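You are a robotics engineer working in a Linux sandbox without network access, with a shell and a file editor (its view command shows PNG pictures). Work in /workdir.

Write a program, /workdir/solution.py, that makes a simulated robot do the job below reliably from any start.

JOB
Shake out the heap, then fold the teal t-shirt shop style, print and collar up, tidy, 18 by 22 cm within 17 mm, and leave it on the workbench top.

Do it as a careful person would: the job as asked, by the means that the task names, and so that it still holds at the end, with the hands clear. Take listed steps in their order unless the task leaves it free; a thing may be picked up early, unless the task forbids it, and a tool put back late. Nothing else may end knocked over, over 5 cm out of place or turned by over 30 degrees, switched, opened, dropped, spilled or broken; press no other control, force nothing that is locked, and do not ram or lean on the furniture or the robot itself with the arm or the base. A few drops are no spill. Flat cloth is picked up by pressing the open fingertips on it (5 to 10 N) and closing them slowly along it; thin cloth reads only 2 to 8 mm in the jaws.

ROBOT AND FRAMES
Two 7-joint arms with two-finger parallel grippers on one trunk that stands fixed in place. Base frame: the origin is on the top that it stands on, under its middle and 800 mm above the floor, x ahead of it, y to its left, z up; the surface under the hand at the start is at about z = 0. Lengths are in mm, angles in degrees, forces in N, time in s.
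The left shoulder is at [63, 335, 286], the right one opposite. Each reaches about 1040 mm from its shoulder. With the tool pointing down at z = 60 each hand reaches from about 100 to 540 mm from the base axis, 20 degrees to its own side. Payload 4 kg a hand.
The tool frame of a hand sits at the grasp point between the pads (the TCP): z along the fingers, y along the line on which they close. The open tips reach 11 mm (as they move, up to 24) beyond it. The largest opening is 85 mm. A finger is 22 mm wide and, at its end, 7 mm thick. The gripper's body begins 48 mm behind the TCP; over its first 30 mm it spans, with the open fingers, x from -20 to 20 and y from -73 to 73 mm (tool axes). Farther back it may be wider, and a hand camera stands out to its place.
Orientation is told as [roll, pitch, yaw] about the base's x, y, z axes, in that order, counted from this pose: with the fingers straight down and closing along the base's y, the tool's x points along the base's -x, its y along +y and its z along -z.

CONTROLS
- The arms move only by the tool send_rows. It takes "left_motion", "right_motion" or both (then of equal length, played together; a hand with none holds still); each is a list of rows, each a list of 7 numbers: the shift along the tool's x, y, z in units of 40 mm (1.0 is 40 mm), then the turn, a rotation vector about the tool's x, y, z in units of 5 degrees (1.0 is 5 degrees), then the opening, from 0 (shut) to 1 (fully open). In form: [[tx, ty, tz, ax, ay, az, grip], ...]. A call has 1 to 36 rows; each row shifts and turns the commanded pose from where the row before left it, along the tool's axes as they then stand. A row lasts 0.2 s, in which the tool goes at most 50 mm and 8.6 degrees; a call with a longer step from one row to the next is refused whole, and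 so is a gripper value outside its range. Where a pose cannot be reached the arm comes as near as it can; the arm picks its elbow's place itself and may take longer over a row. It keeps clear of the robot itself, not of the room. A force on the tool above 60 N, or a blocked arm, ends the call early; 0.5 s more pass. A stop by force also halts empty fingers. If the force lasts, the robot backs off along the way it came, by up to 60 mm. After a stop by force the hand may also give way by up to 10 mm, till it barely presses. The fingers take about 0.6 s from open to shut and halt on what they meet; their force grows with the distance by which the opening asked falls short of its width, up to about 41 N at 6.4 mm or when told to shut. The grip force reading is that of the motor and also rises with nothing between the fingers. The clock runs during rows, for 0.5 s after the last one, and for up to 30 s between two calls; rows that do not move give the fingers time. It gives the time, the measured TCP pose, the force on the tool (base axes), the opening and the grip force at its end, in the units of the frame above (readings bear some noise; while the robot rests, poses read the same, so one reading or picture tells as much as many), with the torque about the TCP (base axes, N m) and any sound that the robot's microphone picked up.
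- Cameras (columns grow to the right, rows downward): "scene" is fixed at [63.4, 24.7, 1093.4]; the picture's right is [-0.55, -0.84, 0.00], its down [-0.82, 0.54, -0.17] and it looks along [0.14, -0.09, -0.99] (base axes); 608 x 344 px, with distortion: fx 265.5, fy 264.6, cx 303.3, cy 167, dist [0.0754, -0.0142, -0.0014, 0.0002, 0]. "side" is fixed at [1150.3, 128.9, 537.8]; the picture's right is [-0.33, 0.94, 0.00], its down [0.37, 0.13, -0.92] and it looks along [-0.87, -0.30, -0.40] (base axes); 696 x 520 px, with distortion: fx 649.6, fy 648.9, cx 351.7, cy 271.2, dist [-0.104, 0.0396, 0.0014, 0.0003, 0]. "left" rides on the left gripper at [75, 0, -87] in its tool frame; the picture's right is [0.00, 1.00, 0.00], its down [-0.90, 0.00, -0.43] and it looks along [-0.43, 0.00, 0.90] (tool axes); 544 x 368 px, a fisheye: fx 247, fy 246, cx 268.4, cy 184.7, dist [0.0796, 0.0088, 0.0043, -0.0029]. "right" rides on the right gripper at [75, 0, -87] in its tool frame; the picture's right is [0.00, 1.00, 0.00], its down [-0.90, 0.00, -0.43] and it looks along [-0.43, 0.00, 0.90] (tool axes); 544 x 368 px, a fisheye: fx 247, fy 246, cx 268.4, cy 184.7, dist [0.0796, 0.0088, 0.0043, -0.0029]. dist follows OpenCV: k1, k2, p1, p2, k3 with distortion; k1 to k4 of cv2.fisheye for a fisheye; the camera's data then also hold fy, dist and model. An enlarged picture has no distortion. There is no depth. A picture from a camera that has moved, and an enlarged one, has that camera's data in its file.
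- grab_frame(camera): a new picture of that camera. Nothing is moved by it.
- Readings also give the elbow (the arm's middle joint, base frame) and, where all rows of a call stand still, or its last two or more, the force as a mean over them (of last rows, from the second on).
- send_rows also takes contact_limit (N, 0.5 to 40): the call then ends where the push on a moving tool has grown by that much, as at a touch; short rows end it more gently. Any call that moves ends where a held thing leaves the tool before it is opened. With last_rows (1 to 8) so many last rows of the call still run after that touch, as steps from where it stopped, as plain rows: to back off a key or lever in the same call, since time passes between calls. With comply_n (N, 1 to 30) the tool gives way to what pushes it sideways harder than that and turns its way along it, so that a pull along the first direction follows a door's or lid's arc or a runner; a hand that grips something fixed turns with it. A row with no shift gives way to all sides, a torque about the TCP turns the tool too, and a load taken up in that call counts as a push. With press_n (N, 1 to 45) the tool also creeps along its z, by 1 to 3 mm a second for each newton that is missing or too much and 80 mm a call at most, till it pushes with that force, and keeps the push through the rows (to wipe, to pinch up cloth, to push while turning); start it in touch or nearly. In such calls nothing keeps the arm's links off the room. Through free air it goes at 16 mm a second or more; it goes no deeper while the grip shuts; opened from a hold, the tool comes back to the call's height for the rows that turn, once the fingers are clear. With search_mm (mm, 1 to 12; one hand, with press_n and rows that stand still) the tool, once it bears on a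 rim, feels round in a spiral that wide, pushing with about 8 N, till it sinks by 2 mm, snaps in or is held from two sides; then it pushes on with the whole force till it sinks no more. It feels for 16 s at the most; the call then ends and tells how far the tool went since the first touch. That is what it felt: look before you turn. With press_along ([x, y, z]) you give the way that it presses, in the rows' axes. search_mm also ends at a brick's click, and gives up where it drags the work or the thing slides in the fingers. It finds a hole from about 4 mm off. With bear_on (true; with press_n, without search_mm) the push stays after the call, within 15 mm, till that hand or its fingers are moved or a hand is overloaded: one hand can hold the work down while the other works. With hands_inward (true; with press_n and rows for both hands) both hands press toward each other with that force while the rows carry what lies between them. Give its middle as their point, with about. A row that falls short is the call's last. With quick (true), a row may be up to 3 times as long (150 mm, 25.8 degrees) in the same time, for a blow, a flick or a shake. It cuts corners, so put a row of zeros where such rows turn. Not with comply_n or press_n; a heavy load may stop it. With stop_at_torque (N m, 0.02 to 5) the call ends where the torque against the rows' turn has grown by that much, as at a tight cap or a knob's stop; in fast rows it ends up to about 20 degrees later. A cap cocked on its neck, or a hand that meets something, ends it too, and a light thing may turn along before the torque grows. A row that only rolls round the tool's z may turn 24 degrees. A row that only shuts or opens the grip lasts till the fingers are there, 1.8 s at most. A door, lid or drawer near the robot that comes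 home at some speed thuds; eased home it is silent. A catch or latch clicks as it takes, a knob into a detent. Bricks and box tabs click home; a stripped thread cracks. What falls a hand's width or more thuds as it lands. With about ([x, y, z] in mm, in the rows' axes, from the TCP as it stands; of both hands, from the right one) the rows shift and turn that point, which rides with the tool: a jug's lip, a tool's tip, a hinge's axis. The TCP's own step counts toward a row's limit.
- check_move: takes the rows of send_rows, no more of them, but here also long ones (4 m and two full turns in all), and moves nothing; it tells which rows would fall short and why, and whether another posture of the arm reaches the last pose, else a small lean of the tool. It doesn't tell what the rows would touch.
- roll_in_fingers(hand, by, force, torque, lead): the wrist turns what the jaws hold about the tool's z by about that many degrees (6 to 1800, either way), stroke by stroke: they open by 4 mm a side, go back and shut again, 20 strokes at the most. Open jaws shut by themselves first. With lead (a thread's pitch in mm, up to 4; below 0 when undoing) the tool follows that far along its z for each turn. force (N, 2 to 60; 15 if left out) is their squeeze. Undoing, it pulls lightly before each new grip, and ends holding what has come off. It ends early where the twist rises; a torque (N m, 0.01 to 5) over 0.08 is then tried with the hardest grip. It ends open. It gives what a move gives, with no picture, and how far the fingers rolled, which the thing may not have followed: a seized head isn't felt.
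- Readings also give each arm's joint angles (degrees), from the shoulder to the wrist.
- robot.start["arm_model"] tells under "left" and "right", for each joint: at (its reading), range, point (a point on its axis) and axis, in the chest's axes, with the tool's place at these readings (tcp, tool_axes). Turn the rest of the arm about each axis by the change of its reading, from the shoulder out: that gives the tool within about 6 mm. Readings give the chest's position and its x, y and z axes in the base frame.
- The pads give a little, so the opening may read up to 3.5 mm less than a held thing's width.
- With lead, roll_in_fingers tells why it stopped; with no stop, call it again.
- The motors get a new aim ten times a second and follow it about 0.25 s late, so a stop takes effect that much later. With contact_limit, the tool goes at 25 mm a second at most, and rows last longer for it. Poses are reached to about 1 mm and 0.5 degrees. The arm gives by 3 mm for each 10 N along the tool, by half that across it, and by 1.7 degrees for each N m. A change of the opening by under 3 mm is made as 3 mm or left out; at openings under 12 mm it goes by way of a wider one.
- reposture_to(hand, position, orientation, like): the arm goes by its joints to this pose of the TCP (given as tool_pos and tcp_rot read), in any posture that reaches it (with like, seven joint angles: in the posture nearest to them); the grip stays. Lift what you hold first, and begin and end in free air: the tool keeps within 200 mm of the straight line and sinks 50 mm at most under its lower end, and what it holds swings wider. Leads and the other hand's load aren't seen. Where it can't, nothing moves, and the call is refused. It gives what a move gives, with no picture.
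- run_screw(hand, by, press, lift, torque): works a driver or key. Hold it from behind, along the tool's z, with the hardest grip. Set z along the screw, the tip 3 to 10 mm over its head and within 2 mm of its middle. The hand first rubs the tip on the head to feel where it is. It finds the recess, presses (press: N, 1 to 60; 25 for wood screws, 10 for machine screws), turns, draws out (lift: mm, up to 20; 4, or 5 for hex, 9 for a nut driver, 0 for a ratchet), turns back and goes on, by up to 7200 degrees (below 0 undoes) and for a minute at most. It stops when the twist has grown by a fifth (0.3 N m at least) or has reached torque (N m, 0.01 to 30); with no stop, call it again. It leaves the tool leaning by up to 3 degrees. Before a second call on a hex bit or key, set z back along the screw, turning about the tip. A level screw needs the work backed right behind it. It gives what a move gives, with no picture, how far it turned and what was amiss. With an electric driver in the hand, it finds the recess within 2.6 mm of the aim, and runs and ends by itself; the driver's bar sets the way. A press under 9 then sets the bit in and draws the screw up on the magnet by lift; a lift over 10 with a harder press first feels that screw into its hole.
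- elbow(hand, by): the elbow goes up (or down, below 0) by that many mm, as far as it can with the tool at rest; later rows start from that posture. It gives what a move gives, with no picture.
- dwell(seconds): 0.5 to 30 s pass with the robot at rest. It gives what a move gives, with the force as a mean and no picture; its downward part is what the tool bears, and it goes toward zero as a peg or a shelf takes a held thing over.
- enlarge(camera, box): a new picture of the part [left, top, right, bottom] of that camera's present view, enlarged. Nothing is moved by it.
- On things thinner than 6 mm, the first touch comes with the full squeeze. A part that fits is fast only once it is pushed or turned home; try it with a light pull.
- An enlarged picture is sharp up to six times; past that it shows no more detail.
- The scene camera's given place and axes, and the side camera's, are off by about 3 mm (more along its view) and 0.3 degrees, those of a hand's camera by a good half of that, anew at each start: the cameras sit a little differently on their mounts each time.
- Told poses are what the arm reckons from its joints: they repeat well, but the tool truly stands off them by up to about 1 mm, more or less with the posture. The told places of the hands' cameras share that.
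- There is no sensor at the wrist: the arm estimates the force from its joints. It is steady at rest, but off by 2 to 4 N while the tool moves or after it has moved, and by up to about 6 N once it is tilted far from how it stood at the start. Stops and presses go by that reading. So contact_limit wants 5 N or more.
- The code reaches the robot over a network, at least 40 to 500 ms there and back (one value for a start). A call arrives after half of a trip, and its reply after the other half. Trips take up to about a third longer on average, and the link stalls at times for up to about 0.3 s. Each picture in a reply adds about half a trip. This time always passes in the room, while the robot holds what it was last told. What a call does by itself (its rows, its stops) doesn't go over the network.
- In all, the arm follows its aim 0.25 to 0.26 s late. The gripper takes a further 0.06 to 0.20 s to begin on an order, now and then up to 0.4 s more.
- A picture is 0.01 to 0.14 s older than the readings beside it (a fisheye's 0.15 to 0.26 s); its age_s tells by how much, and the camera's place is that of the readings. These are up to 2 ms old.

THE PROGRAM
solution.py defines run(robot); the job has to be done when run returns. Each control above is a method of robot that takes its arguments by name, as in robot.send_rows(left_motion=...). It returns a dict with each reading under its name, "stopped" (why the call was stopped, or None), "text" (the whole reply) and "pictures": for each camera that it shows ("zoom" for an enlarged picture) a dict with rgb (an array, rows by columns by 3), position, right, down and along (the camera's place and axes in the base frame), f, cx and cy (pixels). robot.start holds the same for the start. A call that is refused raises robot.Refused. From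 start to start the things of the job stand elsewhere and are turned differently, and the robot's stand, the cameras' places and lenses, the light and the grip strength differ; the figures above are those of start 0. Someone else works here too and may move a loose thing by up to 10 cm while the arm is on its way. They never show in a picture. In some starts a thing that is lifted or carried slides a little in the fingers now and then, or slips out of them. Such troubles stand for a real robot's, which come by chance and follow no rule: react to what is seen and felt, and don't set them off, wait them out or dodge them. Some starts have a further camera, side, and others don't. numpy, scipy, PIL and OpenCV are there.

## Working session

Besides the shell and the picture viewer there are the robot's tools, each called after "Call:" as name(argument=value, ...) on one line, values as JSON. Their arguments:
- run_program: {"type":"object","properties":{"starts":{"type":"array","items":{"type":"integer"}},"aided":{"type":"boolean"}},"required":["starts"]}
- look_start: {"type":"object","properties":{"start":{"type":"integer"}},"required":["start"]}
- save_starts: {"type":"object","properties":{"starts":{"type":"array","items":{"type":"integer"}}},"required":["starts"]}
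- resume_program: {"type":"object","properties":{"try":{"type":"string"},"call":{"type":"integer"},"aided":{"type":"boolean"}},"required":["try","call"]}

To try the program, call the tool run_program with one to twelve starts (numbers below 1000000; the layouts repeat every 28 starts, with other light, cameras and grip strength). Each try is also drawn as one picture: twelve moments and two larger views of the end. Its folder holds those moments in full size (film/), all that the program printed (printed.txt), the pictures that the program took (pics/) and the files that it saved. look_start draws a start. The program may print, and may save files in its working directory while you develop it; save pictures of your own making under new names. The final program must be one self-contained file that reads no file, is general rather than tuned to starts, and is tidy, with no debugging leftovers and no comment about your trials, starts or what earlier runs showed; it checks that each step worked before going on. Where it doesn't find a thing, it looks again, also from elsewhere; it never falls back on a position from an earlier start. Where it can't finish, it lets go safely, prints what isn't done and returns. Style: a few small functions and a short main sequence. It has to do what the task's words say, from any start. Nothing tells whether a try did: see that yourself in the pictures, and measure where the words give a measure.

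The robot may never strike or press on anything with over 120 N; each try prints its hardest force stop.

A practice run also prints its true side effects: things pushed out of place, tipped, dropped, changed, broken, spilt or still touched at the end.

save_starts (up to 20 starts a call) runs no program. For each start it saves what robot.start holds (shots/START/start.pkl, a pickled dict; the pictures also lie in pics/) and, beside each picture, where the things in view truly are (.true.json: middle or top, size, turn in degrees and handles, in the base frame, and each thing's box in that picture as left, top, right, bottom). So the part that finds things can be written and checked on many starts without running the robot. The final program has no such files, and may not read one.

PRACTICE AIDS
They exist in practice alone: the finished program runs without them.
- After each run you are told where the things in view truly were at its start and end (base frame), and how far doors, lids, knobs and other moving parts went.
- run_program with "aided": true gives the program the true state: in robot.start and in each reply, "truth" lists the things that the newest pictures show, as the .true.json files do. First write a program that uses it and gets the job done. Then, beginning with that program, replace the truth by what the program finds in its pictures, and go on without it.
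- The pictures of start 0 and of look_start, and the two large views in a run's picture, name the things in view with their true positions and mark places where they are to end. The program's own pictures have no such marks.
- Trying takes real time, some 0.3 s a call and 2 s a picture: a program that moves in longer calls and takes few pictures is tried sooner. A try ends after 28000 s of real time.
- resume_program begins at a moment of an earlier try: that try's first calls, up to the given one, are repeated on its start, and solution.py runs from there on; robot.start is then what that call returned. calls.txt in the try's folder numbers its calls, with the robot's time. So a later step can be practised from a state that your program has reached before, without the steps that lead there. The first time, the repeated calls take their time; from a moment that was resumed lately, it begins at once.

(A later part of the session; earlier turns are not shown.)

Call:
run_program(starts=[0,3,5,12,2,13,4,16,19,10], aided=true)

```text
start 0: the program ran to its end; ended at 482 s after 145 calls; force stops 0; side effects: none; picture: runs/007_start0/film.png
truly, at the start (base frame, mm): workbench top top [11.0, -46.0, 0.0], turned 135.0 degrees; teal t-shirt middle [549.0, -244.0, 32.0], its own corners (two of the hem, then the upper outer ends) [[594.0, -179.0, 1.0], [555.0, -241.0, 1.0], [440.0, -222.0, 1.0], [643.0, -248.0, 1.0]], the middle of its top edge [479.0, -296.0, 5.0], 21% lying open; test block middle [527.0, -520.0, 34.0], turned 123.0 degrees; short bolt middle [425.0, -623.0, 70.0], turned 143.0 degrees; bench scale tare button middle [646.0, -588.0, 19.0], slid to -0.0 (shut 0.0, open 2.0); test block middle [435.0, -640.0, 34.0], turned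 143.0 degrees; bench scale middle [624.0, -688.0, 9.0], turned 135.0 degrees
truly, at the end (base frame, mm): workbench top top [11.0, -46.0, 0.0], turned 135.0 degrees; teal t-shirt middle [276.0, -155.0, 13.0], its own corners (two of the hem, then the upper outer ends) [[244.0, -97.0, 18.0], [288.0, -100.0, 10.0], [260.0, -92.0, 7.0], [303.0, -137.0, 14.0]], the middle of its top edge [207.0, -49.0, 2.0], 27% lying open
truly, parts that move: bench scale tare button slides from 0 (shut) to 2 (open) mm: -0 at the start, -0 to -0 on the way, -0 at the end; sash bolt slides from 0 (shut) to 22 (open) mm: -0 at the start, -0 to -0 on the way, -0 at the end; sash lever turns from 0 (shut) to 80 (open) degrees: -0 at the start, -0 to -0 on the way, -0 at the end; gauge slider slides from 0 (shut) to 130 (open) mm: 0 at the start, 0 to 0 on the way, 0 at the end; vise release button slides from 0 (shut) to 6 (open) mm: -0 at the start, -0 to -0 on the way, -0 at the end; vise jaw slides from 0 (shut) to 97 (open) mm: 61.6 at the start, 61.6 to 61.6 on the way, 61.6 at the end; vise handle turns from 0 (shut) to 360 (open) degrees: 0 at the start, 0 to 0 on the way, 0 at the end
pull stopped in row 5 (right hand): the arm was blocked (upper arm on somet

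start 3: the program ran to its end; ended at 332 s after 114 calls; force stops 1, the hardest at 60 N; side effects: none; picture: runs/007_start3/film.png
truly, at the start (base frame, mm): workbench top top [11.0, -46.0, 0.0], turned 135.0 degrees; teal t-shirt middle [582.0, -325.0, 32.0], its own corners (two of the hem, then the upper outer ends) [[654.0, -291.0, 1.0], [589.0, -326.0, 1.0], [499.0, -252.0, 1.0], [662.0, -376.0, 1.0]], the middle of its top edge [495.0, -335.0, 5.0], 21% lying open; test block middle [527.0, -520.0, 34.0], turned 123.0 degrees; short bolt middle [425.0, -623.0, 70.0], turned 143.0 degrees; bench scale tare button middle [646.0, -588.0, 19.0], slid to -0.0 (shut 0.0, open 2.0); test block middle [435.0, -640.0, 34.0], turned 143.0 degrees; bench scale middle [624.0, -688.0, 9.0], turned 135.0 degrees
truly, at the end (base frame, mm): workbench top top [11.0, -46.0, 0.0], turned 135.0 degrees; teal t-shirt middle [337.0, -277.0, 15.0], its own corners (two of the hem, then the upper outer ends) [[337.0, -111.0, 3.0], [188.0, -146.0, 6.0], [368.0, -243.0, 20.0], [373.0, -195.0, 8.0]], the middle of its top edge [463.0, -438.0, 2.0], 37% lying open; short bolt middle [425.0, -623.0, 70.0], turned 143.0 degrees; test block middle [527.0, -520.0, 34.0], turned 123.0 degrees
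truly, parts that move: bench scale tare button slides from 0 (shut) to 2 (open) mm: -0 at the start, -0 to -0 on the way, -0 at the end; sash lever turns from 0 (shut) to 80 (open) degrees: -0 at the start, -0 to -0 on the way, -0 at the end; sash bolt slides from 0 (shut) to 22 (open) mm: -0 at the start, -0 to -0 on the way, -0 at the end; vise release button slides from 0 (shut) to 6 (open) mm: -0 at the start, -0 to -0 on the way, -0 at the end; vise jaw slides from 0 (shut) to 97 (open) mm: 61.6 at the start, 61.6 to 61.6 on the way, 61.6 at the end; gauge slider slides from 0 (shut) to 130 (open) mm: 0 at the start, 0 to 0 on the way, 0 at the end; vise handle turns from 0 (shut) to 360 (open) degrees: 0 at the start, 0 to 0 on the way, 0 at the end
over: stopped in row 20 (right hand): the force on the tool passed its limit

start 5: the program ran to its end; ended at 407 s after 126 calls; force stops 0; side effects: none; picture: runs/007_start5/film.png
truly, at the start (base frame, mm): workbench top top [11.0, -46.0, 0.0], turned 135.0 degrees; teal t-shirt middle [586.0, -296.0, 32.0], its own corners (two of the hem, then the upper outer ends) [[633.0, -232.0, 1.0], [593.0, -293.0, 1.0], [478.0, -271.0, 1.0], [680.0, -303.0, 1.0]], the middle of its top edge [514.0, -346.0, 5.0], 21% lying open; test block middle [527.0, -520.0, 34.0], turned 123.0 degrees; short bolt middle [425.0, -623.0, 70.0], turned 143.0 degrees; test block middle [435.0, -640.0, 34.0], turned 143.0 degrees; bench scale tare button middle [646.0, -588.0, 19.0], slid to -0.0 (shut 0.0, open 2.0); bench scale middle [624.0, -688.0, 9.0], turned 135.0 degrees; sash bolt middle [192.0, -790.0, 236.0], slid to -0.0 (shut 0.0, open 22.0)
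truly, at the end (base frame, mm): workbench top top [11.0, -46.0, 0.0], turned 135.0 degrees; teal t-shirt middle [307.0, -302.0, 8.0], its own corners (two of the hem, then the upper outer ends) [[269.0, -97.0, 15.0], [344.0, -89.0, 14.0], [333.0, -375.0, 23.0], [361.0, -393.0, 13.0]], the middle of its top edge [292.0, -481.0, 2.0], 50% lying open
truly, parts that move: bench scale tare button slides from 0 (shut) to 2 (open) mm: -0 at the start, -0 to -0 on the way, -0 at the end; sash bolt slides from 0 (shut) to 22 (open) mm: -0 at the start, -0 to -0 on the way, -0 at the end; sash lever turns from 0 (shut) to 80 (open) degrees: -0 at the start, -0 to -0 on the way, -0 at the end; vise release button slides from 0 (shut) to 6 (open) mm: -0 at the start, -0 to -0 on the way, -0 at the end; vise jaw slides from 0 (shut) to 97 (open) mm: 61.6 at the start, 61.6 to 61.6 on the way, 61.6 at the end; gauge slider slides from 0 (shut) to 130 (open) mm: 0 at the start, 0 to 0 on the way, 0 at the end; vise handle turns from 0 (shut) to 360 (open) degrees: 0 at the start, 0 to 0 on the way, 0 at the end
fold the fingers closed on nothing

start 12: the program ran to its end; ended at 430 s after 138 calls; force stops 0; side effects: none; picture: runs/007_start12/film.png
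truly, at the start (base frame, mm): workbench top top [11.0, -46.0, 0.0], turned 135.0 degrees; teal t-shirt middle [614.0, -310.0, 32.0], its own corners (two of the hem, then the upper outer ends) [[669.0, -253.0, 1.0], [621.0, -308.0, 1.0], [511.0, -270.0, 1.0], [706.0, -330.0, 1.0]], the middle of its top edge [536.0, -350.0, 5.0], 21% lying open; test block middle [527.0, -520.0, 34.0], turned 123.0 degrees; short bolt middle [425.0, -623.0, 70.0], turned 143.0 degrees; test block middle [435.0, -640.0, 34.0], turned 143.0 degrees; bench scale tare button middle [646.0, -588.0, 19.0], slid to -0.0 (shut 0.0, open 2.0); bench scale middle [624.0, -688.0, 9.0], turned 135.0 degrees
truly, at the end (base frame, mm): workbench top top [11.0, -46.0, 0.0], turned 135.0 degrees; teal t-shirt middle [309.0, -207.0, 14.0], its own corners (two of the hem, then the upper outer ends) [[280.0, -81.0, 14.0], [322.0, -105.0, 19.0], [347.0, -234.0, 19.0], [267.0, -309.0, 8.0]], the middle of its top edge [331.0, -97.0, 26.0], 33% lying open
truly, parts that move: bench scale tare button slides from 0 (shut) to 2 (open) mm: -0 at the start, -0 to -0 on the way, -0 at the end; sash lever turns from 0 (shut) to 80 (open) degrees: -0 at the start, -0 to -0 on the way, -0 at the end; vise release button slides from 0 (shut) to 6 (open) mm: -0 at the start, -0 to -0 on the way, -0 at the end; sash bolt slides from 0 (shut) to 22 (open) mm: -0 at the start, -0 to -0 on the way, -0 at the end; vise jaw slides from 0 (shut) to 97 (open) mm: 61.6 at the start, 61.6 to 61.6 on the way, 61.6 at the end; vise handle turns from 0 (shut) to 360 (open) degrees: 0 at the start, 0 to 0 on the way, 0 at the end; gauge slider slides from 0 (shut) to 130 (open) mm: 0 at the start, 0 to 0 on the way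, 0 at the end
fold the fingers closed on nothing

start 2: the program ran to its end; ended at 386 s after 129 calls; force stops 0; side effects: none; picture: runs/007_start2/film.png
truly, at the start (base frame, mm): workbench top top [378.0, 414.0, 0.0], turned 45.0 degrees; teal t-shirt middle [123.0, -67.0, 32.0], its own corners (two of the hem, then the upper outer ends) [[180.0, -122.0, 1.0], [125.0, -74.0, 1.0], [162.0, 36.0, 1.0], [104.0, -160.0, 1.0]], the middle of its top edge [83.0, 10.0, 5.0], 21% lying open; parts bin middle [339.0, 596.0, 38.0], turned 43.0 degrees; vise release button middle [182.0, 557.0, 48.0], slid to -0.0 (shut 0.0, open 6.0)
truly, at the end (base frame, mm): workbench top top [378.0, 414.0, 0.0], turned 45.0 degrees; teal t-shirt middle [451.0, 313.0, 9.0], its own corners (two of the hem, then the upper outer ends) [[353.0, 114.0, 20.0], [320.0, 159.0, 11.0], [532.0, 366.0, 31.0], [459.0, 445.0, 18.0]], the middle of its top edge [561.0, 459.0, 2.0], 48% lying open
truly, parts that move: vise release button slides from 0 (shut) to 6 (open) mm: -0 at the start, -0 to -0 on the way, -0 at the end; bench scale tare button slides from 0 (shut) to 2 (open) mm: -0 at the start, -0 to -0 on the way, -0 at the end; vise handle turns from 0 (shut) to 360 (open) degrees: 0 at the start, 0 to 0 on the way, 0 at the end; vise jaw slides from 0 (shut) to 97 (open) mm: 61.6 at the start, 61.6 to 61.6 on the way, 61.6 at the end
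fold a hand fell short of its aim

start 13: the program ran to its end; ended at 245 s after 96 calls; force stops 0; side effects: none; picture: runs/007_start13/film.png
truly, at the start (base frame, mm): workbench top top [11.0, -46.0, 0.0], turned 135.0 degrees; teal t-shirt middle [580.0, -326.0, 32.0], its own corners (two of the hem, then the upper outer ends) [[645.0, -279.0, 1.0], [588.0, -325.0, 1.0], [486.0, -269.0, 1.0], [668.0, -361.0, 1.0]], the middle of its top edge [497.0, -351.0, 5.0], 20% lying open; test block middle [527.0, -520.0, 34.0], turned 123.0 degrees; short bolt middle [425.0, -623.0, 70.0], turned 143.0 degrees; test block middle [435.0, -640.0, 34.0], turned 143.0 degrees; bench scale tare button middle [646.0, -588.0, 19.0], slid to -0.0 (shut 0.0, open 2.0); bench scale middle [624.0, -688.0, 9.0], turned 135.0 degrees
truly, at the end (base frame, mm): workbench top top [11.0, -46.0, 0.0], turned 135.0 degrees; teal t-shirt middle [333.0, -285.0, 5.0], its own corners (two of the hem, then the upper outer ends) [[345.0, -544.0, 8.0], [404.0, -314.0, 18.0], [170.0, -98.0, 14.0], [552.0, -321.0, 1.0]], the middle of its top edge [393.0, -121.0, 2.0], 66% lying open; short bolt middle [425.0, -623.0, 70.0], turned 143.0 degrees; test block middle [527.0, -520.0, 34.0], turned 123.0 degrees; test block middle [435.0, -640.0, 34.0], turned 143.0 degrees; sash bolt middle [192.0, -790.0, 236.0], slid to -0.0 (shut 0.0, open 22.0)
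truly, parts that move: bench scale tare button slides from 0 (shut) to 2 (open) mm: -0 at the start, -0 to -0 on the way, -0 at the end; sash lever turns from 0 (shut) to 80 (open) degrees: -0 at the start, -0 to -0 on the way, -0 at the end; vise release button slides from 0 (shut) to 6 (open) mm: -0 at the start, -0 to -0 on the way, -0 at the end; vise jaw slides from 0 (shut) to 97 (open) mm: 61.6 at the start, 61.6 to 61.6 on the way, 61.6 at the end; gauge slider slides from 0 (shut) to 130 (open) mm: 0 at the start, 0 to 0 on the way, 0 at the end; vise handle turns from 0 (shut) to 360 (open) degrees: 0 at the start, 0 to 0 on the way, 0 at the end; sash bolt slides from 0 (shut) to 22 (open) mm: -0 at the start, -0 to -0 on the way, -0 at the end
over: a hand fell short of its aim
over: a hand fell short of its aim
over: a hand fell short of its aim
over: a hand fell short of its aim

start 4: the program ran to its end; ended at 438 s after 152 calls; force stops 0; side effects: none; picture: runs/007_start4/film.png
truly, at the start (base frame, mm): workbench top top [-60.0, 25.0, 0.0], turned 135.0 degrees; teal t-shirt middle [496.0, -242.0, 32.0], its own corners (two of the hem, then the upper outer ends) [[540.0, -176.0, 1.0], [502.0, -239.0, 1.0], [387.0, -222.0, 1.0], [590.0, -244.0, 1.0]], the middle of its top edge [427.0, -296.0, 5.0], 20% lying open; test block middle [456.0, -449.0, 34.0], turned 123.0 degrees; short bolt middle [355.0, -553.0, 70.0], turned 143.0 degrees; bench scale tare button middle [576.0, -518.0, 19.0], slid to -0.0 (shut 0.0, open 2.0); test block middle [364.0, -569.0, 34.0], turned 143.0 degrees; bench scale middle [554.0, -617.0, 9.0], turned 135.0 degrees
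truly, at the end (base frame, mm): workbench top top [-60.0, 25.0, 0.0], turned 135.0 degrees; teal t-shirt middle [444.0, -170.0, 7.0], its own corners (two of the hem, then the upper outer ends) [[299.0, -53.0, 22.0], [318.0, -35.0, 12.0], [648.0, -149.0, -17.0], [339.0, -349.0, 20.0]], the middle of its top edge [568.0, -274.0, 3.0], 62% lying open; short bolt middle [355.0, -553.0, 70.0], turned 143.0 degrees; test block middle [456.0, -449.0, 34.0], turned 123.0 degrees
truly, parts that move: bench scale tare button slides from 0 (shut) to 2 (open) mm: -0 at the start, -0 to -0 on the way, -0 at the end; sash bolt slides from 0 (shut) to 22 (open) mm: -0 at the start, -0 to -0 on the way, -0 at the end; gauge slider slides from 0 (shut) to 130 (open) mm: 0 at the start, 0 to 0 on the way, 0 at the end; sash lever turns from 0 (shut) to 80 (open) degrees: -0 at the start, -0 to -0 on the way, -0 at the end; vise release button slides from 0 (shut) to 6 (open) mm: -0 at the start, -0 to -0 on the way, -0 at the end; vise jaw slides from 0 (shut) to 97 (open) mm: 61.6 at the start, 61.6 to 61.6 on the way, 61.6 at the end
fold the fingers closed on nothing
fold the fingers closed on nothing

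start 16: the program ran to its end; ended at 410 s after 133 calls; force stops 0; side effects: none; picture: runs/007_start16/film.png
truly, at the start (base frame, mm): workbench top top [187.0, 11.0, 0.0], turned -135.0 degrees; teal t-shirt middle [368.0, 545.0, 32.0], its own corners (two of the hem, then the upper outer ends) [[307.0, 596.0, 1.0], [365.0, 552.0, 1.0], [336.0, 439.0, 1.0], [380.0, 639.0, 1.0]], the middle of its top edge [413.0, 471.0, 5.0], 21% lying open; long bolt middle [480.0, -93.0, 89.0], turned -135.0 degrees; vise release button middle [384.0, -133.0, 48.0], slid to -0.0 (shut 0.0, open 6.0); test block middle [498.0, -86.0, 43.0], turned -135.0 degrees; vise jaw middle [467.0, -119.0, 33.0], slid to 61.6 (shut 0.0, open 97.0); parts bin middle [227.0, -172.0, 38.0], turned -137.0 degrees; vise handle middle [338.0, -247.0, 47.0], turned to 0.0 degrees (shut 0.0, open 360.0); test block middle [661.0, 527.0, 34.0], turned -147.0 degrees; bench scale tare button middle [730.0, 646.0, 19.0], slid to -0.0 (shut 0.0, open 2.0); short bolt middle [765.0, 426.0, 70.0], turned -127.0 degrees
truly, at the end (base frame, mm): workbench top top [187.0, 11.0, 0.0], turned -135.0 degrees; teal t-shirt middle [410.0, 244.0, 11.0], its own corners (two of the hem, then the upper outer ends) [[398.0, 445.0, 13.0], [446.0, 436.0, 11.0], [388.0, 130.0, 29.0], [454.0, 142.0, 16.0]], the middle of its top edge [407.0, 85.0, 2.0], 44% lying open; long bolt middle [480.0, -93.0, 89.0], turned -135.0 degrees
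truly, parts that move: vise release button slides from 0 (shut) to 6 (open) mm: -0 at the start, -0 to -0 on the way, -0 at the end; vise jaw slides from 0 (shut) to 97 (open) mm: 61.6 at the start, 61.6 to 61.6 on the way, 61.6 at the end; vise handle turns from 0 (shut) to 360 (open) degrees: 0 at the start, 0 to 0 on the way, 0 at the end; bench scale tare button slides from 0 (shut) to 2 (open) mm: -0 at the start, -0 to -0 on the way, -0 at the end; sash bolt slides from 0 (shut) to 22 (open) mm: -0 at the start, -0 to -0 on the way, -0 at the end; sash lever turns from 0 (shut) to 80 (open) degrees: -0 at the start, -0 to -0 on the way, -0 at the end; gauge slider slides from 0 (shut) to 130 (open) mm: 0 at the start, 0 to 0 on the way, 0 at the end
fold the fingers closed on nothing

start 19: the program ran to its end; ended at 549 s after 169 calls; force stops 0; side effects: none; picture: runs/007_start19/film.png
truly, at the start (base frame, mm): workbench top top [11.0, -46.0, 0.0], turned 135.0 degrees; teal t-shirt middle [513.0, -303.0, 32.0], its own corners (two of the hem, then the upper outer ends) [[574.0, -251.0, 1.0], [520.0, -301.0, 1.0], [414.0, -253.0, 1.0], [603.0, -331.0, 1.0]], the middle of its top edge [432.0, -335.0, 5.0], 21% lying open; test block middle [527.0, -520.0, 34.0], turned 123.0 degrees; short bolt middle [425.0, -623.0, 70.0], turned 143.0 degrees; test block middle [435.0, -640.0, 34.0], turned 143.0 degrees; bench scale tare button middle [646.0, -588.0, 19.0], slid to -0.0 (shut 0.0, open 2.0)
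truly, at the end (base frame, mm): workbench top top [11.0, -46.0, 0.0], turned 135.0 degrees; teal t-shirt middle [333.0, -229.0, 15.0], its own corners (two of the hem, then the upper outer ends) [[309.0, -129.0, 15.0], [339.0, -132.0, 8.0], [437.0, -302.0, 14.0], [297.0, -259.0, 5.0]], the middle of its top edge [347.0, -131.0, 12.0], 29% lying open
truly, parts that move: bench scale tare button slides from 0 (shut) to 2 (open) mm: -0 at the start, -0 to -0 on the way, -0 at the end; sash bolt slides from 0 (shut) to 22 (open) mm: -0 at the start, -0 to -0 on the way, -0 at the end; sash lever turns from 0 (shut) to 80 (open) degrees: -0 at the start, -0 to -0 on the way, -0 at the end; gauge slider slides from 0 (shut) to 130 (open) mm: 0 at the start, 0 to 0 on the way, 0 at the end; vise release button slides from 0 (shut) to 6 (open) mm: -0 at the start, -0 to -0 on the way, -0 at the end; vise jaw slides from 0 (shut) to 97 (open) mm: 61.6 at the start, 61.6 to 61.6 on the way, 61.6 at the end; vise handle turns from 0 (shut) to 360 (open) degrees: 0 at the start, 0 to 0 on the way, 0 at the end

start 10: the program ran to its end; ended at 435 s after 140 calls; force stops 0; side effects: none; picture: runs/007_start10/film.png
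truly, at the start (base frame, mm): workbench top top [-60.0, 25.0, 0.0], turned 135.0 degrees; teal t-shirt middle [481.0, -174.0, 32.0], its own corners (two of the hem, then the upper outer ends) [[521.0, -105.0, 1.0], [487.0, -170.0, 1.0], [371.0, -160.0, 1.0], [575.0, -170.0, 1.0]], the middle of its top edge [415.0, -231.0, 5.0], 21% lying open; test block middle [456.0, -449.0, 34.0], turned 123.0 degrees; short bolt middle [355.0, -553.0, 70.0], turned 143.0 degrees; bench scale tare button middle [576.0, -518.0, 19.0], slid to -0.0 (shut 0.0, open 2.0); test block middle [364.0, -569.0, 34.0], turned 143.0 degrees; bench scale middle [554.0, -617.0, 9.0], turned 135.0 degrees
truly, at the end (base frame, mm): workbench top top [-60.0, 25.0, 0.0], turned 135.0 degrees; teal t-shirt middle [479.0, -148.0, -1.0], its own corners (two of the hem, then the upper outer ends) [[299.0, -69.0, 30.0], [325.0, -13.0, 24.0], [590.0, -90.0, -121.0], [495.0, -312.0, 30.0]], the middle of its top edge [643.0, -237.0, 2.0], 56% lying open; test block middle [456.0, -449.0, 34.0], turned 123.0 degrees; short bolt middle [355.0, -553.0, 70.0], turned 143.0 degrees
truly, parts that move: bench scale tare button slides from 0 (shut) to 2 (open) mm: -0 at the start, -0 to -0 on the way, -0 at the end; sash bolt slides from 0 (shut) to 22 (open) mm: -0 at the start, -0 to -0 on the way, -0 at the end; gauge slider slides from 0 (shut) to 130 (open) mm: 0 at the start, 0 to 0 on the way, 0 at the end; sash lever turns from 0 (shut) to 80 (open) degrees: -0 at the start, -0 to -0 on the way, -0 at the end; vise release button slides from 0 (shut) to 6 (open) mm: -0 at the start, -0 to -0 on the way, -0 at the end; vise jaw slides from 0 (shut) to 97 (open) mm: 61.6 at the start, 61.6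 to 61.6 on the way, 61.6 at the end
wipe stopped in row 20 (right hand): the held thing left the tool; the comm
pull the fingers closed on nothing
fold the fingers closed on nothing
```

```bash
cd /workdir && wc -l dev/*.py && cat dev/build.sh && cat dev/x2.py
```

```text
  237 dev/act.py
   63 dev/base.py
   14 dev/close.py
   15 dev/e1.py
   47 dev/e2.py
   85 dev/e3.py
   63 dev/log.py
   15 dev/m0.py
   11 dev/m1.py
   52 dev/main.py
   93 dev/mock.py
   13 dev/mont.py
  235 dev/motion.py
  156 dev/motion_old.py
   34 dev/paths.py
  134 dev/plan.py
   98 dev/shirt.py
   16 dev/short.py
   26 dev/sights.py
    5 dev/sub.py
   22 dev/t1.py
   18 dev/t2.py
   23 dev/t3.py
   18 dev/t4.py
   24 dev/t5.py
   13 dev/tools.py
  136 dev/vision.py
   17 dev/x1.py
   78 dev/x2.py
 1761 total
#!/bin/sh
cd /workdir/dev
if [ "$1" = final ]; then cat motion.py vision.py shirt.py paths.py plan.py act.py main.py | grep -v '^ *note(\|instrument(robot)' > ../solution.py
else cat motion.py vision.py shirt.py paths.py plan.py act.py main.py log.py $1 > ../solution.py; fi


def ending(path, apart, onward, stretch):
    end, on = path[3], at(onward, 0)
    if stretch or TRICK == 'plain': return path[1:4]
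    if TRICK == 'inward': return [path[1], path[2], end - 130 * on + UP * 140, end - 30 * on - 55 * apart + UP * 12, end - 10 * on - 55 * apart + UP * 4, end]
    if TRICK == 'back': return [path[1], path[2], end - 60 * on + UP * 110, end + UP * 90, end - 45 * on + UP * 8, end]
def both(worker, frame, paths):
    paths = [place(frame, p) for p in paths]
    return dict(zip(HANDS, min((paths, paths[::-1]), key=lambda pair: worker.planner.pair(*pair))))
def wipe(worker, sight, frame):
    a = worker.arms
    paths = both(worker, frame, [[(s * 95, -85, 6), (s * 160, -110, 6), (s * 262, -168, 6)] for s in (1, -1)])
    g = {h: worker.grip_pose(h, p[0, :2], across(unit(p[-1, :2] - p[0, :2])), (p, 0), paths[other(h)][0, :2]) for h, p in paths.items()}
    a.travel({h: a.reach(h, at(p, 150), p[3], p[4:6]) for h, p in g.items()})
    a.follow({h: [a.reach(h, t, g[h][3], g[h][4:6], 26) for t in (at(p[0], 60), at(p[0], 30), *p, at(p[-1], 150))] for h, p in paths.items()}, step=22)
def pull(worker, sight, frame):
    a = worker.arms; spots = []
    for s in (1, -1):
        out = toward(frame[2] + (-20 if s > 0 else 200)); spots.append((sight.edge(place(frame, [(s * 190, -112)])[0], out, 60), out))
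    spots = worker.share_out(spots)[1]
    g = {h: worker.grip_pose(h, *spots[h], ([spots[h][0]], 0)) for h in HANDS}
    worker.pinch(g, 24)
    out = {h: at(unit(spots[h][0] - spots[other(h)][0]), 0) for h in HANDS}
    a.follow({h: [a.reach(h, at(g[h], 55), g[h][3], g[h][4:6])] for h in HANDS})
    a.follow({h: [a.reach(h, at(g[h], 55) + out[h] * 70, g[h][3], g[h][4:6])] for h in HANDS}, step=8, contact_limit=5)
    snap(worker, 'left', 110)
    a.follow({h: [a.reach(h, at(a.now(h), 10) - out[h] * 4, g[h][3], g[h][4:6])] for h in HANDS}, step=20)
    worker.release(HANDS, {h: o[:2] for h, o in out.items()})
def pat(worker, sight, frame):
    a = worker.arms
    spots = place(frame, [(x, y, 0) for x, y in ((-50, -235), (50, -235), (50, -340), (-50, -340))])
    h = min(HANDS, key=lambda h: worker.planner.effort(h, spots).max())
    a.travel({other(h): worker.planner.parking(other(h), spots)})
    g = worker.grip_pose(h, spots[0, :2], toward(frame[2]), (spots, 0)); a.travel({h: a.reach(h, at(g, 150), g[3], g[4:6])})
    a.follow({h: [a.reach(h, at(p, z), g[3], g[4:6], 50) for p in spots for z in (70, 30, 14, 13, 70)] + [a.reach(h, at(spots[-1], 150))]}, step=25)
def status(worker, text):
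    sight = worker.look(); frame = sight.fit(OUTLINE)
    note(f"{text} {sight.matches(frame, along(OUTLINE, 6), 10).mean():.2f}", sight, frame)
    return sight, frame
HEM_LINE = along(OUTLINE, 6)[along(OUTLINE, 6)[:, 1] < -340]
TABLE = {0: (125, 'plain', 'wp', 2), 3: (125, 'inward', 'pw', 1), 5: (165, 'plain', 'w', 2), 12: (195, 'plain', 'w', 1), 2: (195, 'back', 'p', 2), 13: (220, 'back', 'w', 1),
         4: (125, 'plain', 'pw', 1), 16: (165, 'inward', 'p', 2), 19: (165, 'back', 'w', 1), 10: (125, 'inward', 'wp', 2)}
def run(robot):
    global TRICK
    robot = instrument(robot); k = start_id(robot) if 'truth' in robot.start else 0
    hold, TRICK, fixes, hands = TABLE[k]
    worker = Worker(robot); sight = worker.survey(); last, shunned = None, []
    for _ in range(6):
        try:
            frame = sight.fit(OUTLINE); share = sight.matches(frame, along(OUTLINE, 6), 10).mean(); face_up = sight.print_area() > 600
            shoulders = sight.matches(frame, SHOULDER_LINE, 11).mean()
            note(f"area {sight.area} share {share:.2f} shoulders {shoulders:.2f} print {sight.print_area()} last {last}", sight, frame)
            if last == 'shoulders' and share > 0.55 and not face_up: break
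            if shoulders > 0.8 and share > 0.45 and worker.lay_face_down(sight, frame, face_up, np.array([hold, np.interp(hold, OUTLINE[3:7, 0], OUTLINE[3:7, 1]) - 14])): last = 'shoulders'
            elif share > 0.5 and sight.matches(frame, HEM_LINE, 11).mean() > 0.85 and worker.lay_face_down(sight, frame, face_up, np.array([138., HEM + 14])): last = 'hem'
            elif last == "tip" and norm(np.subtract(*sight.ends())) > 400 and worker.spread_by_ends(sight): last = "ends"
            else: shunned = [worker.shake_out(sight, shunned)]; last = "tip"
        except Trouble as trouble:
            print("over:", str(trouble)[:70]); worker.put_down(); last = None
        sight = worker.look()
    else: return
    def attempt(f, *a):
        try: f(*a)
        except Trouble as trouble: print(f.__name__, str(trouble)[:70]); worker.put_down()
    for c in fixes:
        attempt({'w': wipe, 'p': pull}[c], worker, sight, frame); sight, frame = status(worker, c)
    for side in (1, -1):
        out = side * toward(frame[2]); x = (sight.edge(place(frame, [(side * 190, -112)])[0], out, 60) - frame[:2]) @ out
        SIDE_GRIPS[:] = (x, -112), (141, HEM + 20)
        fold = side_fold(side)
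        for part in ([fold] if hands == 2 else [fold[1:], fold[:1]]): attempt(worker.fold, frame, part)
        sight = worker.look(); clipped = np.clip(OUTLINE, [-90 if side < 0 else -999, -999], [90, 999]); frame = sight.fit(clipped, frame)
        note(f"rect {np.round(cv2.minAreaRect(sight.hull.astype(np.float32))[1])}", sight, frame)
    attempt(worker.fold, frame, top_fold() if hands == 2 else [arc((0, -17), (0, 2 * (COLLAR - 220) + 17 - 2 * BEND), 150, 20)])
    sight = worker.look(); note(f"rect {np.round(cv2.minAreaRect(sight.hull.astype(np.float32))[1])}", sight, frame); robot.grab_frame(camera='side')
    attempt(pat, worker, sight, frame)
    sight = worker.look(); note(f"rect {np.round(cv2.minAreaRect(sight.hull.astype(np.float32))[1])}", sight, frame)
```

```bash
cd /workdir && cat dev/act.py dev/paths.py
```

```text
# ---------------------------------------------------------------- handling the cloth

PINCH = 44.0


def shortening(opening):
    """How far the fingertips draw back as they open."""
    return 13.3 * (opening / OPEN) ** 2.8


class Worker:
    def __init__(self, robot):
        self.robot, self.arms, self.bench = robot, Arms(robot), Bench()
        self.planner = Planner(self.arms, self.bench)
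        self.cloth = None

    def view(self, cameras):
        return View([self.robot.grab_frame(camera=c)["pictures"][c] for c in cameras], self.arms.bodies())

    def view_of(self, target, turn=0):
        arms, goals = self.arms, self.planner.viewpoints(target, turn)
        busy = np.array([p[:3] for p in goals.values()])
        arms.travel({h: goals[h] if h in goals else self.planner.parking(h, busy) for h in HANDS})
        arms.follow({h: [p] for h, p in goals.items()})
        return self.view(["scene", *goals])

    def survey(self):
        """Finds the shirt and maps the bare bench around it and between the arms."""
        pictures = self.robot.start["pictures"]
        first = View([pictures[c] for c in ("scene", *HANDS)], self.arms.bodies())
        self.cloth = self.bench.find_cloth(first)
        if self.cloth is not None:
            self.bench.add(first, self.cloth)
        second = self.view_of(np.array([280.0, 0.0]))
        self.cloth = self.bench.find_cloth(second) if self.cloth is None else self.cloth
        sight = self.look()
        self.bench.add(second, self.cloth)
        return sight

    def look(self):
        for attempt, elsewhere in enumerate([(300, 0), (400, 450), (400, -450), (100, 750), (100, -750), (300, 0)]):
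            view = self.view_of(np.array(elsewhere, float) if self.cloth is None else self.cloth, 7 * attempt)
            self.cloth = self.bench.find_cloth(view)
            if self.cloth is not None:
                sight = Sight(view, self.cloth)
                if sight.area > 12000 and sight.hidden < 0.08 + 0.1 * attempt:
                    self.cloth = sight.middle
                    self.bench.add(view, self.cloth)
                    return sight
        raise Trouble("the shirt is not to be seen")

    def grip_pose(self, hand, spot, outward, later, away=None):
        """The pose for a pinch. Later: where the hand will be and how far it will have turned."""
        swivel, lean = (grid.ravel() for grid in np.meshgrid(np.arange(-90, 91, 15), np.arange(-35, 36, 2.5)))
        middle = self.arms.bearing(hand, spot) + 180
        yaw = middle + wrap(heading(outward) + np.array([[90], [-90]]) + swivel - middle)
        leans = lean[:, None] * toward(yaw)
        wrist, strain = arm_points(self.arms.shoulder[hand], at(spot, 0), leans)[1:]
        twists = np.abs([yaw + later[1] - self.arms.bearing(hand, tip) - 180 for tip in later[0]]).max(0)
        cost = 5 * strain + 0.5 * np.abs(swivel) + 0.6 * np.abs(lean) + 0.05 * twists + 0.3 * over(twists - 150)
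        cost += 5 * over(np.abs(yaw - middle) - 150) + 0.03 * np.abs(yaw - middle)
        if away is not None:
            camera = spot - 75 * toward(yaw) - 2 * leans
            cost += over(230 - norm(camera - away)) + over(210 - norm(wrist[..., :2] - away))
        best = np.unravel_index(np.argmin(cost), cost.shape)
        return pose(at(spot, 0), yaw[best], leans[best], PINCH)

    def pinch(self, grips, height=16):
        """Presses the open fingertips on the cloth and closes them along it."""
        arms = self.arms
        arms.travel({h: arms.reach(h, at(p, 150), p[3], p[4:6]) for h, p in grips.items()})
        arms.follow({h: [p + pose(UP * z, 0) for z in (110, 85, 65, 48, 32, height)] for h, p in grips.items()})
        for hand, p in grips.items():
            if not arms.follow({hand: [p - pose(UP * 14, 0)]}, step=5, contact_limit=6):
                raise Trouble("the fingers did not meet the bench")
        ways = {}
        for hand in grips:
            touch = arms.now(hand)
            ways[hand] = [pose(touch[:3] + UP * (shortening(PINCH) - shortening(opening) + 0.1 * i - 1.3),
                               touch[3], touch[4:6], opening)
                          for i, opening in enumerate(PINCH * np.array([0.8, 0.6, 0.4, 0.2, 0, 0]))]
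        arms.follow(ways)
        if min(arms.width(h) for h in grips) < 1.2:
            raise Trouble("the fingers closed on nothing")

    def release(self, hands, onward):
        """Opens the fingers, slips them off the cloth's edge and lifts them."""
        ways = {}
        for hand in hands:
            p = self.arms.now(hand)
            rise = 0.4 * np.abs(p[4:6] @ toward(p[3] + 90))
            ways[hand] = [self.arms.reach(hand, p[:3] + at((onward[hand] if isinstance(onward, dict) else onward) * ahead, up), p[3], p[4:6], opening)
                          for ahead, up, opening in ((1, rise / 2, 18), (2, rise, 36), (4, rise, 36), (45, rise, 36),
                                                     (45, 150, 36))]
        self.arms.follow(ways, step=30)

    def shake(self, hands, stroke, times):
        down = {h: np.append(self.arms.tool(h)[1].T @ (-stroke * UP / 40), [0, 0, 0, 0]) for h in hands}
        stopped = self.arms.send({h: [row.tolist(), (-row).tolist()] * times for h, row in down.items()}, quick=True)
        if stopped:
            raise Trouble(stopped)

    def put_down(self):
        """Lets go of whatever is held, low over the bench, and lifts the hands."""
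        arms = self.arms
        for hand in HANDS:
            p = arms.now(hand)
            if arms.opening[hand] < 10 and arms.width(hand) > 1.2 and p[2] > 100:
                spots = self.bench.grid.xy[self.bench.room > 60]
                costs = (self.planner.effort(hand, at(spots, 100)) + 0.3 * norm(spots - p[:2])
                         + over(130 - self.bench.room_at(spots)) + over(250 - norm(spots - arms.now(other(hand))[:2])))
                with contextlib.suppress(Trouble):
                    arms.follow({hand: [arms.reach(hand, at(spots[np.argmin(costs)], z)) for z in (p[2], 90)]})
        for hand in HANDS:
            p = arms.now(hand)
            with contextlib.suppress(Trouble):
                arms.follow({hand: [arms.reach(hand, at(p, z), p[3], p[4:6], PINCH)
                                    for z in (p[2] + 2, p[2] + 4, p[2] + 6, max(p[2] + 8, 200))]})

    def shake_out(self, sight, shunned):
        """Lifts the shirt by a tip, shakes it and draws it out on the bench. Gives the tip."""
        arms, planner = self.arms, self.planner

        def cost(choice):
            hand, point, blunt = choice
            return (planner.effort(hand, at(sight.tip(point)[0], 0)) + 600 * blunt - 0.3 * norm(point - sight.middle)
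                    + sum(over(80 - norm(point - p)) for p in shunned))

        hand, point, _ = min(((h, *tip) for h in HANDS for tip in sight.tips()), key=cost)
        spot, outward = sight.tip(point)
        hang, frame = planner.strip(hand, spot)
        tail, head = place(frame, [(0, -STRIP), (0, 0)])
        onward = unit(head - tail)
        way = np.array([at(spot, 200), at(hang, HANG), at(tail + 40 * onward, STRIP - 60), at(tail + 200 * onward, 240), at(head, 10)])
        if norm(hang - tail) > 150:
            way[2:4, 2] = 250, 150
        arms.travel({other(hand): planner.parking(other(hand), way)})
        grip = self.grip_pose(hand, spot, outward, ([spot], 0))
        self.pinch({hand: grip}, 24)
        last_yaw = self.grip_pose(hand, head, onward, ([head], 0))[3]
        yaws = [grip[3], arms.bearing(hand, hang) + 180, *(last_yaw + arms.bearing(hand, way[2:]) - arms.bearing(hand, head))]
        poses = [arms.reach(hand, tip, yaw) for tip, yaw in zip(way, yaws)]
        arms.follow({hand: poses[:2]})
        arms.raise_elbows()
        self.shake([hand], 70, 3)
        arms.follow({hand: poses[2:3]})
        arms.raise_elbows()
        arms.follow({hand: poses[3:]}, step=36)
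        self.release([hand], onward)
        self.cloth = (head + tail) / 2
        return head

    def lay(self, spots, grip, length, frame, side, stretch):
        """Lifts the shirt by two places, spreads and shakes it, and lays it down drawn out."""
        arms = self.arms
        paths = {h: place(frame, laying(s * grip[0], grip[1], length)) for h, s in zip(HANDS, (side, -side))}
        line, onward = unit(paths["left"][0] - paths["right"][0])[:2], toward(frame[2] + 90)
        turn = wrap(heading(line) - heading(spots["left"][0] - spots["right"][0]))
        grips = {h: self.grip_pose(h, *spots[h], (paths[h], turn), spots[other(h)][0]) for h in HANDS}
        self.pinch(grips)
        apart = {"left": at(line, 0), "right": at(-line, 0)}
        slack = 2 * grip[0] - norm(spots["left"][0] - spots["right"][0]) * (0.92 if stretch else 1)

        def poses(hand, tips, slack, lean=(0, 0)):
            return [arms.reach(hand, tip - apart[hand] * slack / 2, grips[hand][3] + turn, lean) for tip in tips]

        arms.follow({h: [arms.reach(h, at(p, 120), p[3], p[4:6]), *poses(h, paths[h][:1], slack)] for h, p in grips.items()})
        arms.raise_elbows()
        if stretch:
            arms.follow({h: poses(h, paths[h][:1], -60) for h in HANDS}, step=8, contact_limit=5)
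            slack = 2 * grip[0] + 16 - norm(arms.now("left")[:2] - arms.now("right")[:2])
            arms.follow({h: poses(h, paths[h][:1], slack) for h in HANDS})
        self.shake(HANDS, 50, 2)
        arms.follow({h: poses(h, ending(paths[h], apart[h], onward, stretch), slack) for h in HANDS}, step=35)
        self.release(HANDS, onward)
        self.cloth = place(frame, [(0, grip[1] - length / 2)])[0]

    def spread_by_ends(self, sight):
        """Holds the drawn-out shirt by its two ends, so that it falls open. Tells whether both are in reach."""
        ends = [sight.tip(point) for point in sight.ends()]
        cost, spots = self.share_out(ends)
        if cost > 150:
            return False
        grip, length = (235, 0), 300
        shape = along(both_sides([(235, 0), (190, -260), (90, -310)]), 70)
        then = lambda frames: 0.5 * self.planner.pair_either(*(place(frames, [(x, -200, 0)]) for x in (140, -140)))
        _, frame, side = self.planner.lay({h: s[0] for h, s in spots.items()}, grip, length, shape, (1, -1), then)
        self.lay(spots, grip, length, frame, side, True)
        return True

    def share_out(self, two):
        options = [dict(zip(HANDS, order)) for order in (two, two[::-1])]
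        costs = [self.planner.pair(*(at(spots[h][0][None], 0) for h in HANDS)) for spots in options]
        return min(costs), options[np.argmin(costs)]

    def lay_face_down(self, sight, frame, face_up, grip):
        """Takes the shirt by both shoulders, or by the hem's corners, and lays it on its print."""
        planner, plans = self.planner, []
        by_hem = grip[1] < HEM / 2
        outward = toward(frame[2] + (-90 if by_hem else 90))
        flip = np.array([1, -1 if by_hem else 1])
        length = COLLAR - grip[1] if by_hem else grip[1] - HEM
        turned = np.array([0, 0, 180 * by_hem])
        for side in (1, -1):
            points = np.array([sight.edge(p, outward) for p in place(frame, [(s * grip[0], grip[1]) for s in (side, -side)])])
            reach = planner.pair(at(points[:1], 0), at(points[1:], 0))
            if reach < 400:
                cost, goal, end_side = planner.lay(dict(zip(HANDS, points)), grip * flip, length, along(OUTLINE, 80) * flip,
                                                   [side * flip[1] * (-1 if face_up else 1)], lambda frames: 0.5 * planner.folds_cost(frames + turned))
                plans.append((reach + cost, {h: (p, outward) for h, p in zip(HANDS, points)}, goal, end_side))
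        if not plans:
            return False
        cost, spots, goal, side = min(plans, key=lambda plan: plan[0])
        self.lay(spots, grip * flip, length, goal, side, False)
        return True

    def fold(self, frame, fold):
        """Pinches the cloth at the start of two paths and carries it over along them."""
        arms = self.arms
        fold = [place(frame, path) for path in fold]
        onward = unit(fold[0][-1, :2] - fold[0][0, :2])
        if len(fold) == 2:
            paths = dict(zip(HANDS, min((fold, fold[::-1]), key=lambda pair: self.planner.pair(*pair))))
        else:
            hand = min(HANDS, key=lambda h: self.planner.effort(h, fold[0]).max())
            paths = {hand: fold[0]}
            arms.travel({other(hand): self.planner.parking(other(hand), fold[0])})
        grips = {h: self.grip_pose(h, path[0, :2], onward, (path, 0), paths[other(h)][0, :2] if len(fold) == 2 else None)
                 for h, path in paths.items()}
        self.pinch(grips)
        ways = {}
        for hand, path in paths.items():
            ways[hand] = [arms.reach(hand, tip, grips[hand][3], grips[hand][4:6]) for tip in path[1:]]
        arms.follow(ways, step=30)
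        self.release(paths, onward)


# ---------------------------------------------------------------- paths, in the cloth's frame

STRIP, HANG = 480.0, 540.0    # the shirt's length when it hangs from a tip, and the hand's height then


def laying(x, y, length):
    """From hanging above the far edge to lying drawn out, for a hand that ends at (x, y)."""
    return np.array([(x, y - length - 30, length + 30), (x, y - length + 20, length - 20),
                     (x, y - length / 2, length / 2), (x, y, 10), (x, y + 35, 10)])


def arc(start, end, height, landing):
    share = (1 - np.cos(np.linspace(0.5, np.pi, 7))) / 2
    heights = height * np.sin(np.linspace(0.5, np.pi, 7)) + landing * share
    return np.vstack([at(start, 0), at(np.add(start, share[:, None] * np.subtract(end, start)), heights), at(end, landing)])


def side_fold(side, crease=90.0):
    """The paths of the sleeve and of the hem's corner."""
    return [arc((side * x, y), (side * (2 * crease - x + BEND), y), 0.8 * (x - crease), 12) for x, y in SIDE_GRIPS]


def top_fold(length=220.0):
    """The paths of the two upper corners."""
    x, y = TOP_GRIP
    crease = COLLAR - length
    return [arc((s * x, y), (s * x, 2 * crease - y - 2 * BEND), 0.8 * (y - crease), 20) for s in (1, -1)]


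BEND = 9.0
SIDE_GRIPS = [(215, -120), (141, -392)]
TOP_GRIP = (72, -18)
```

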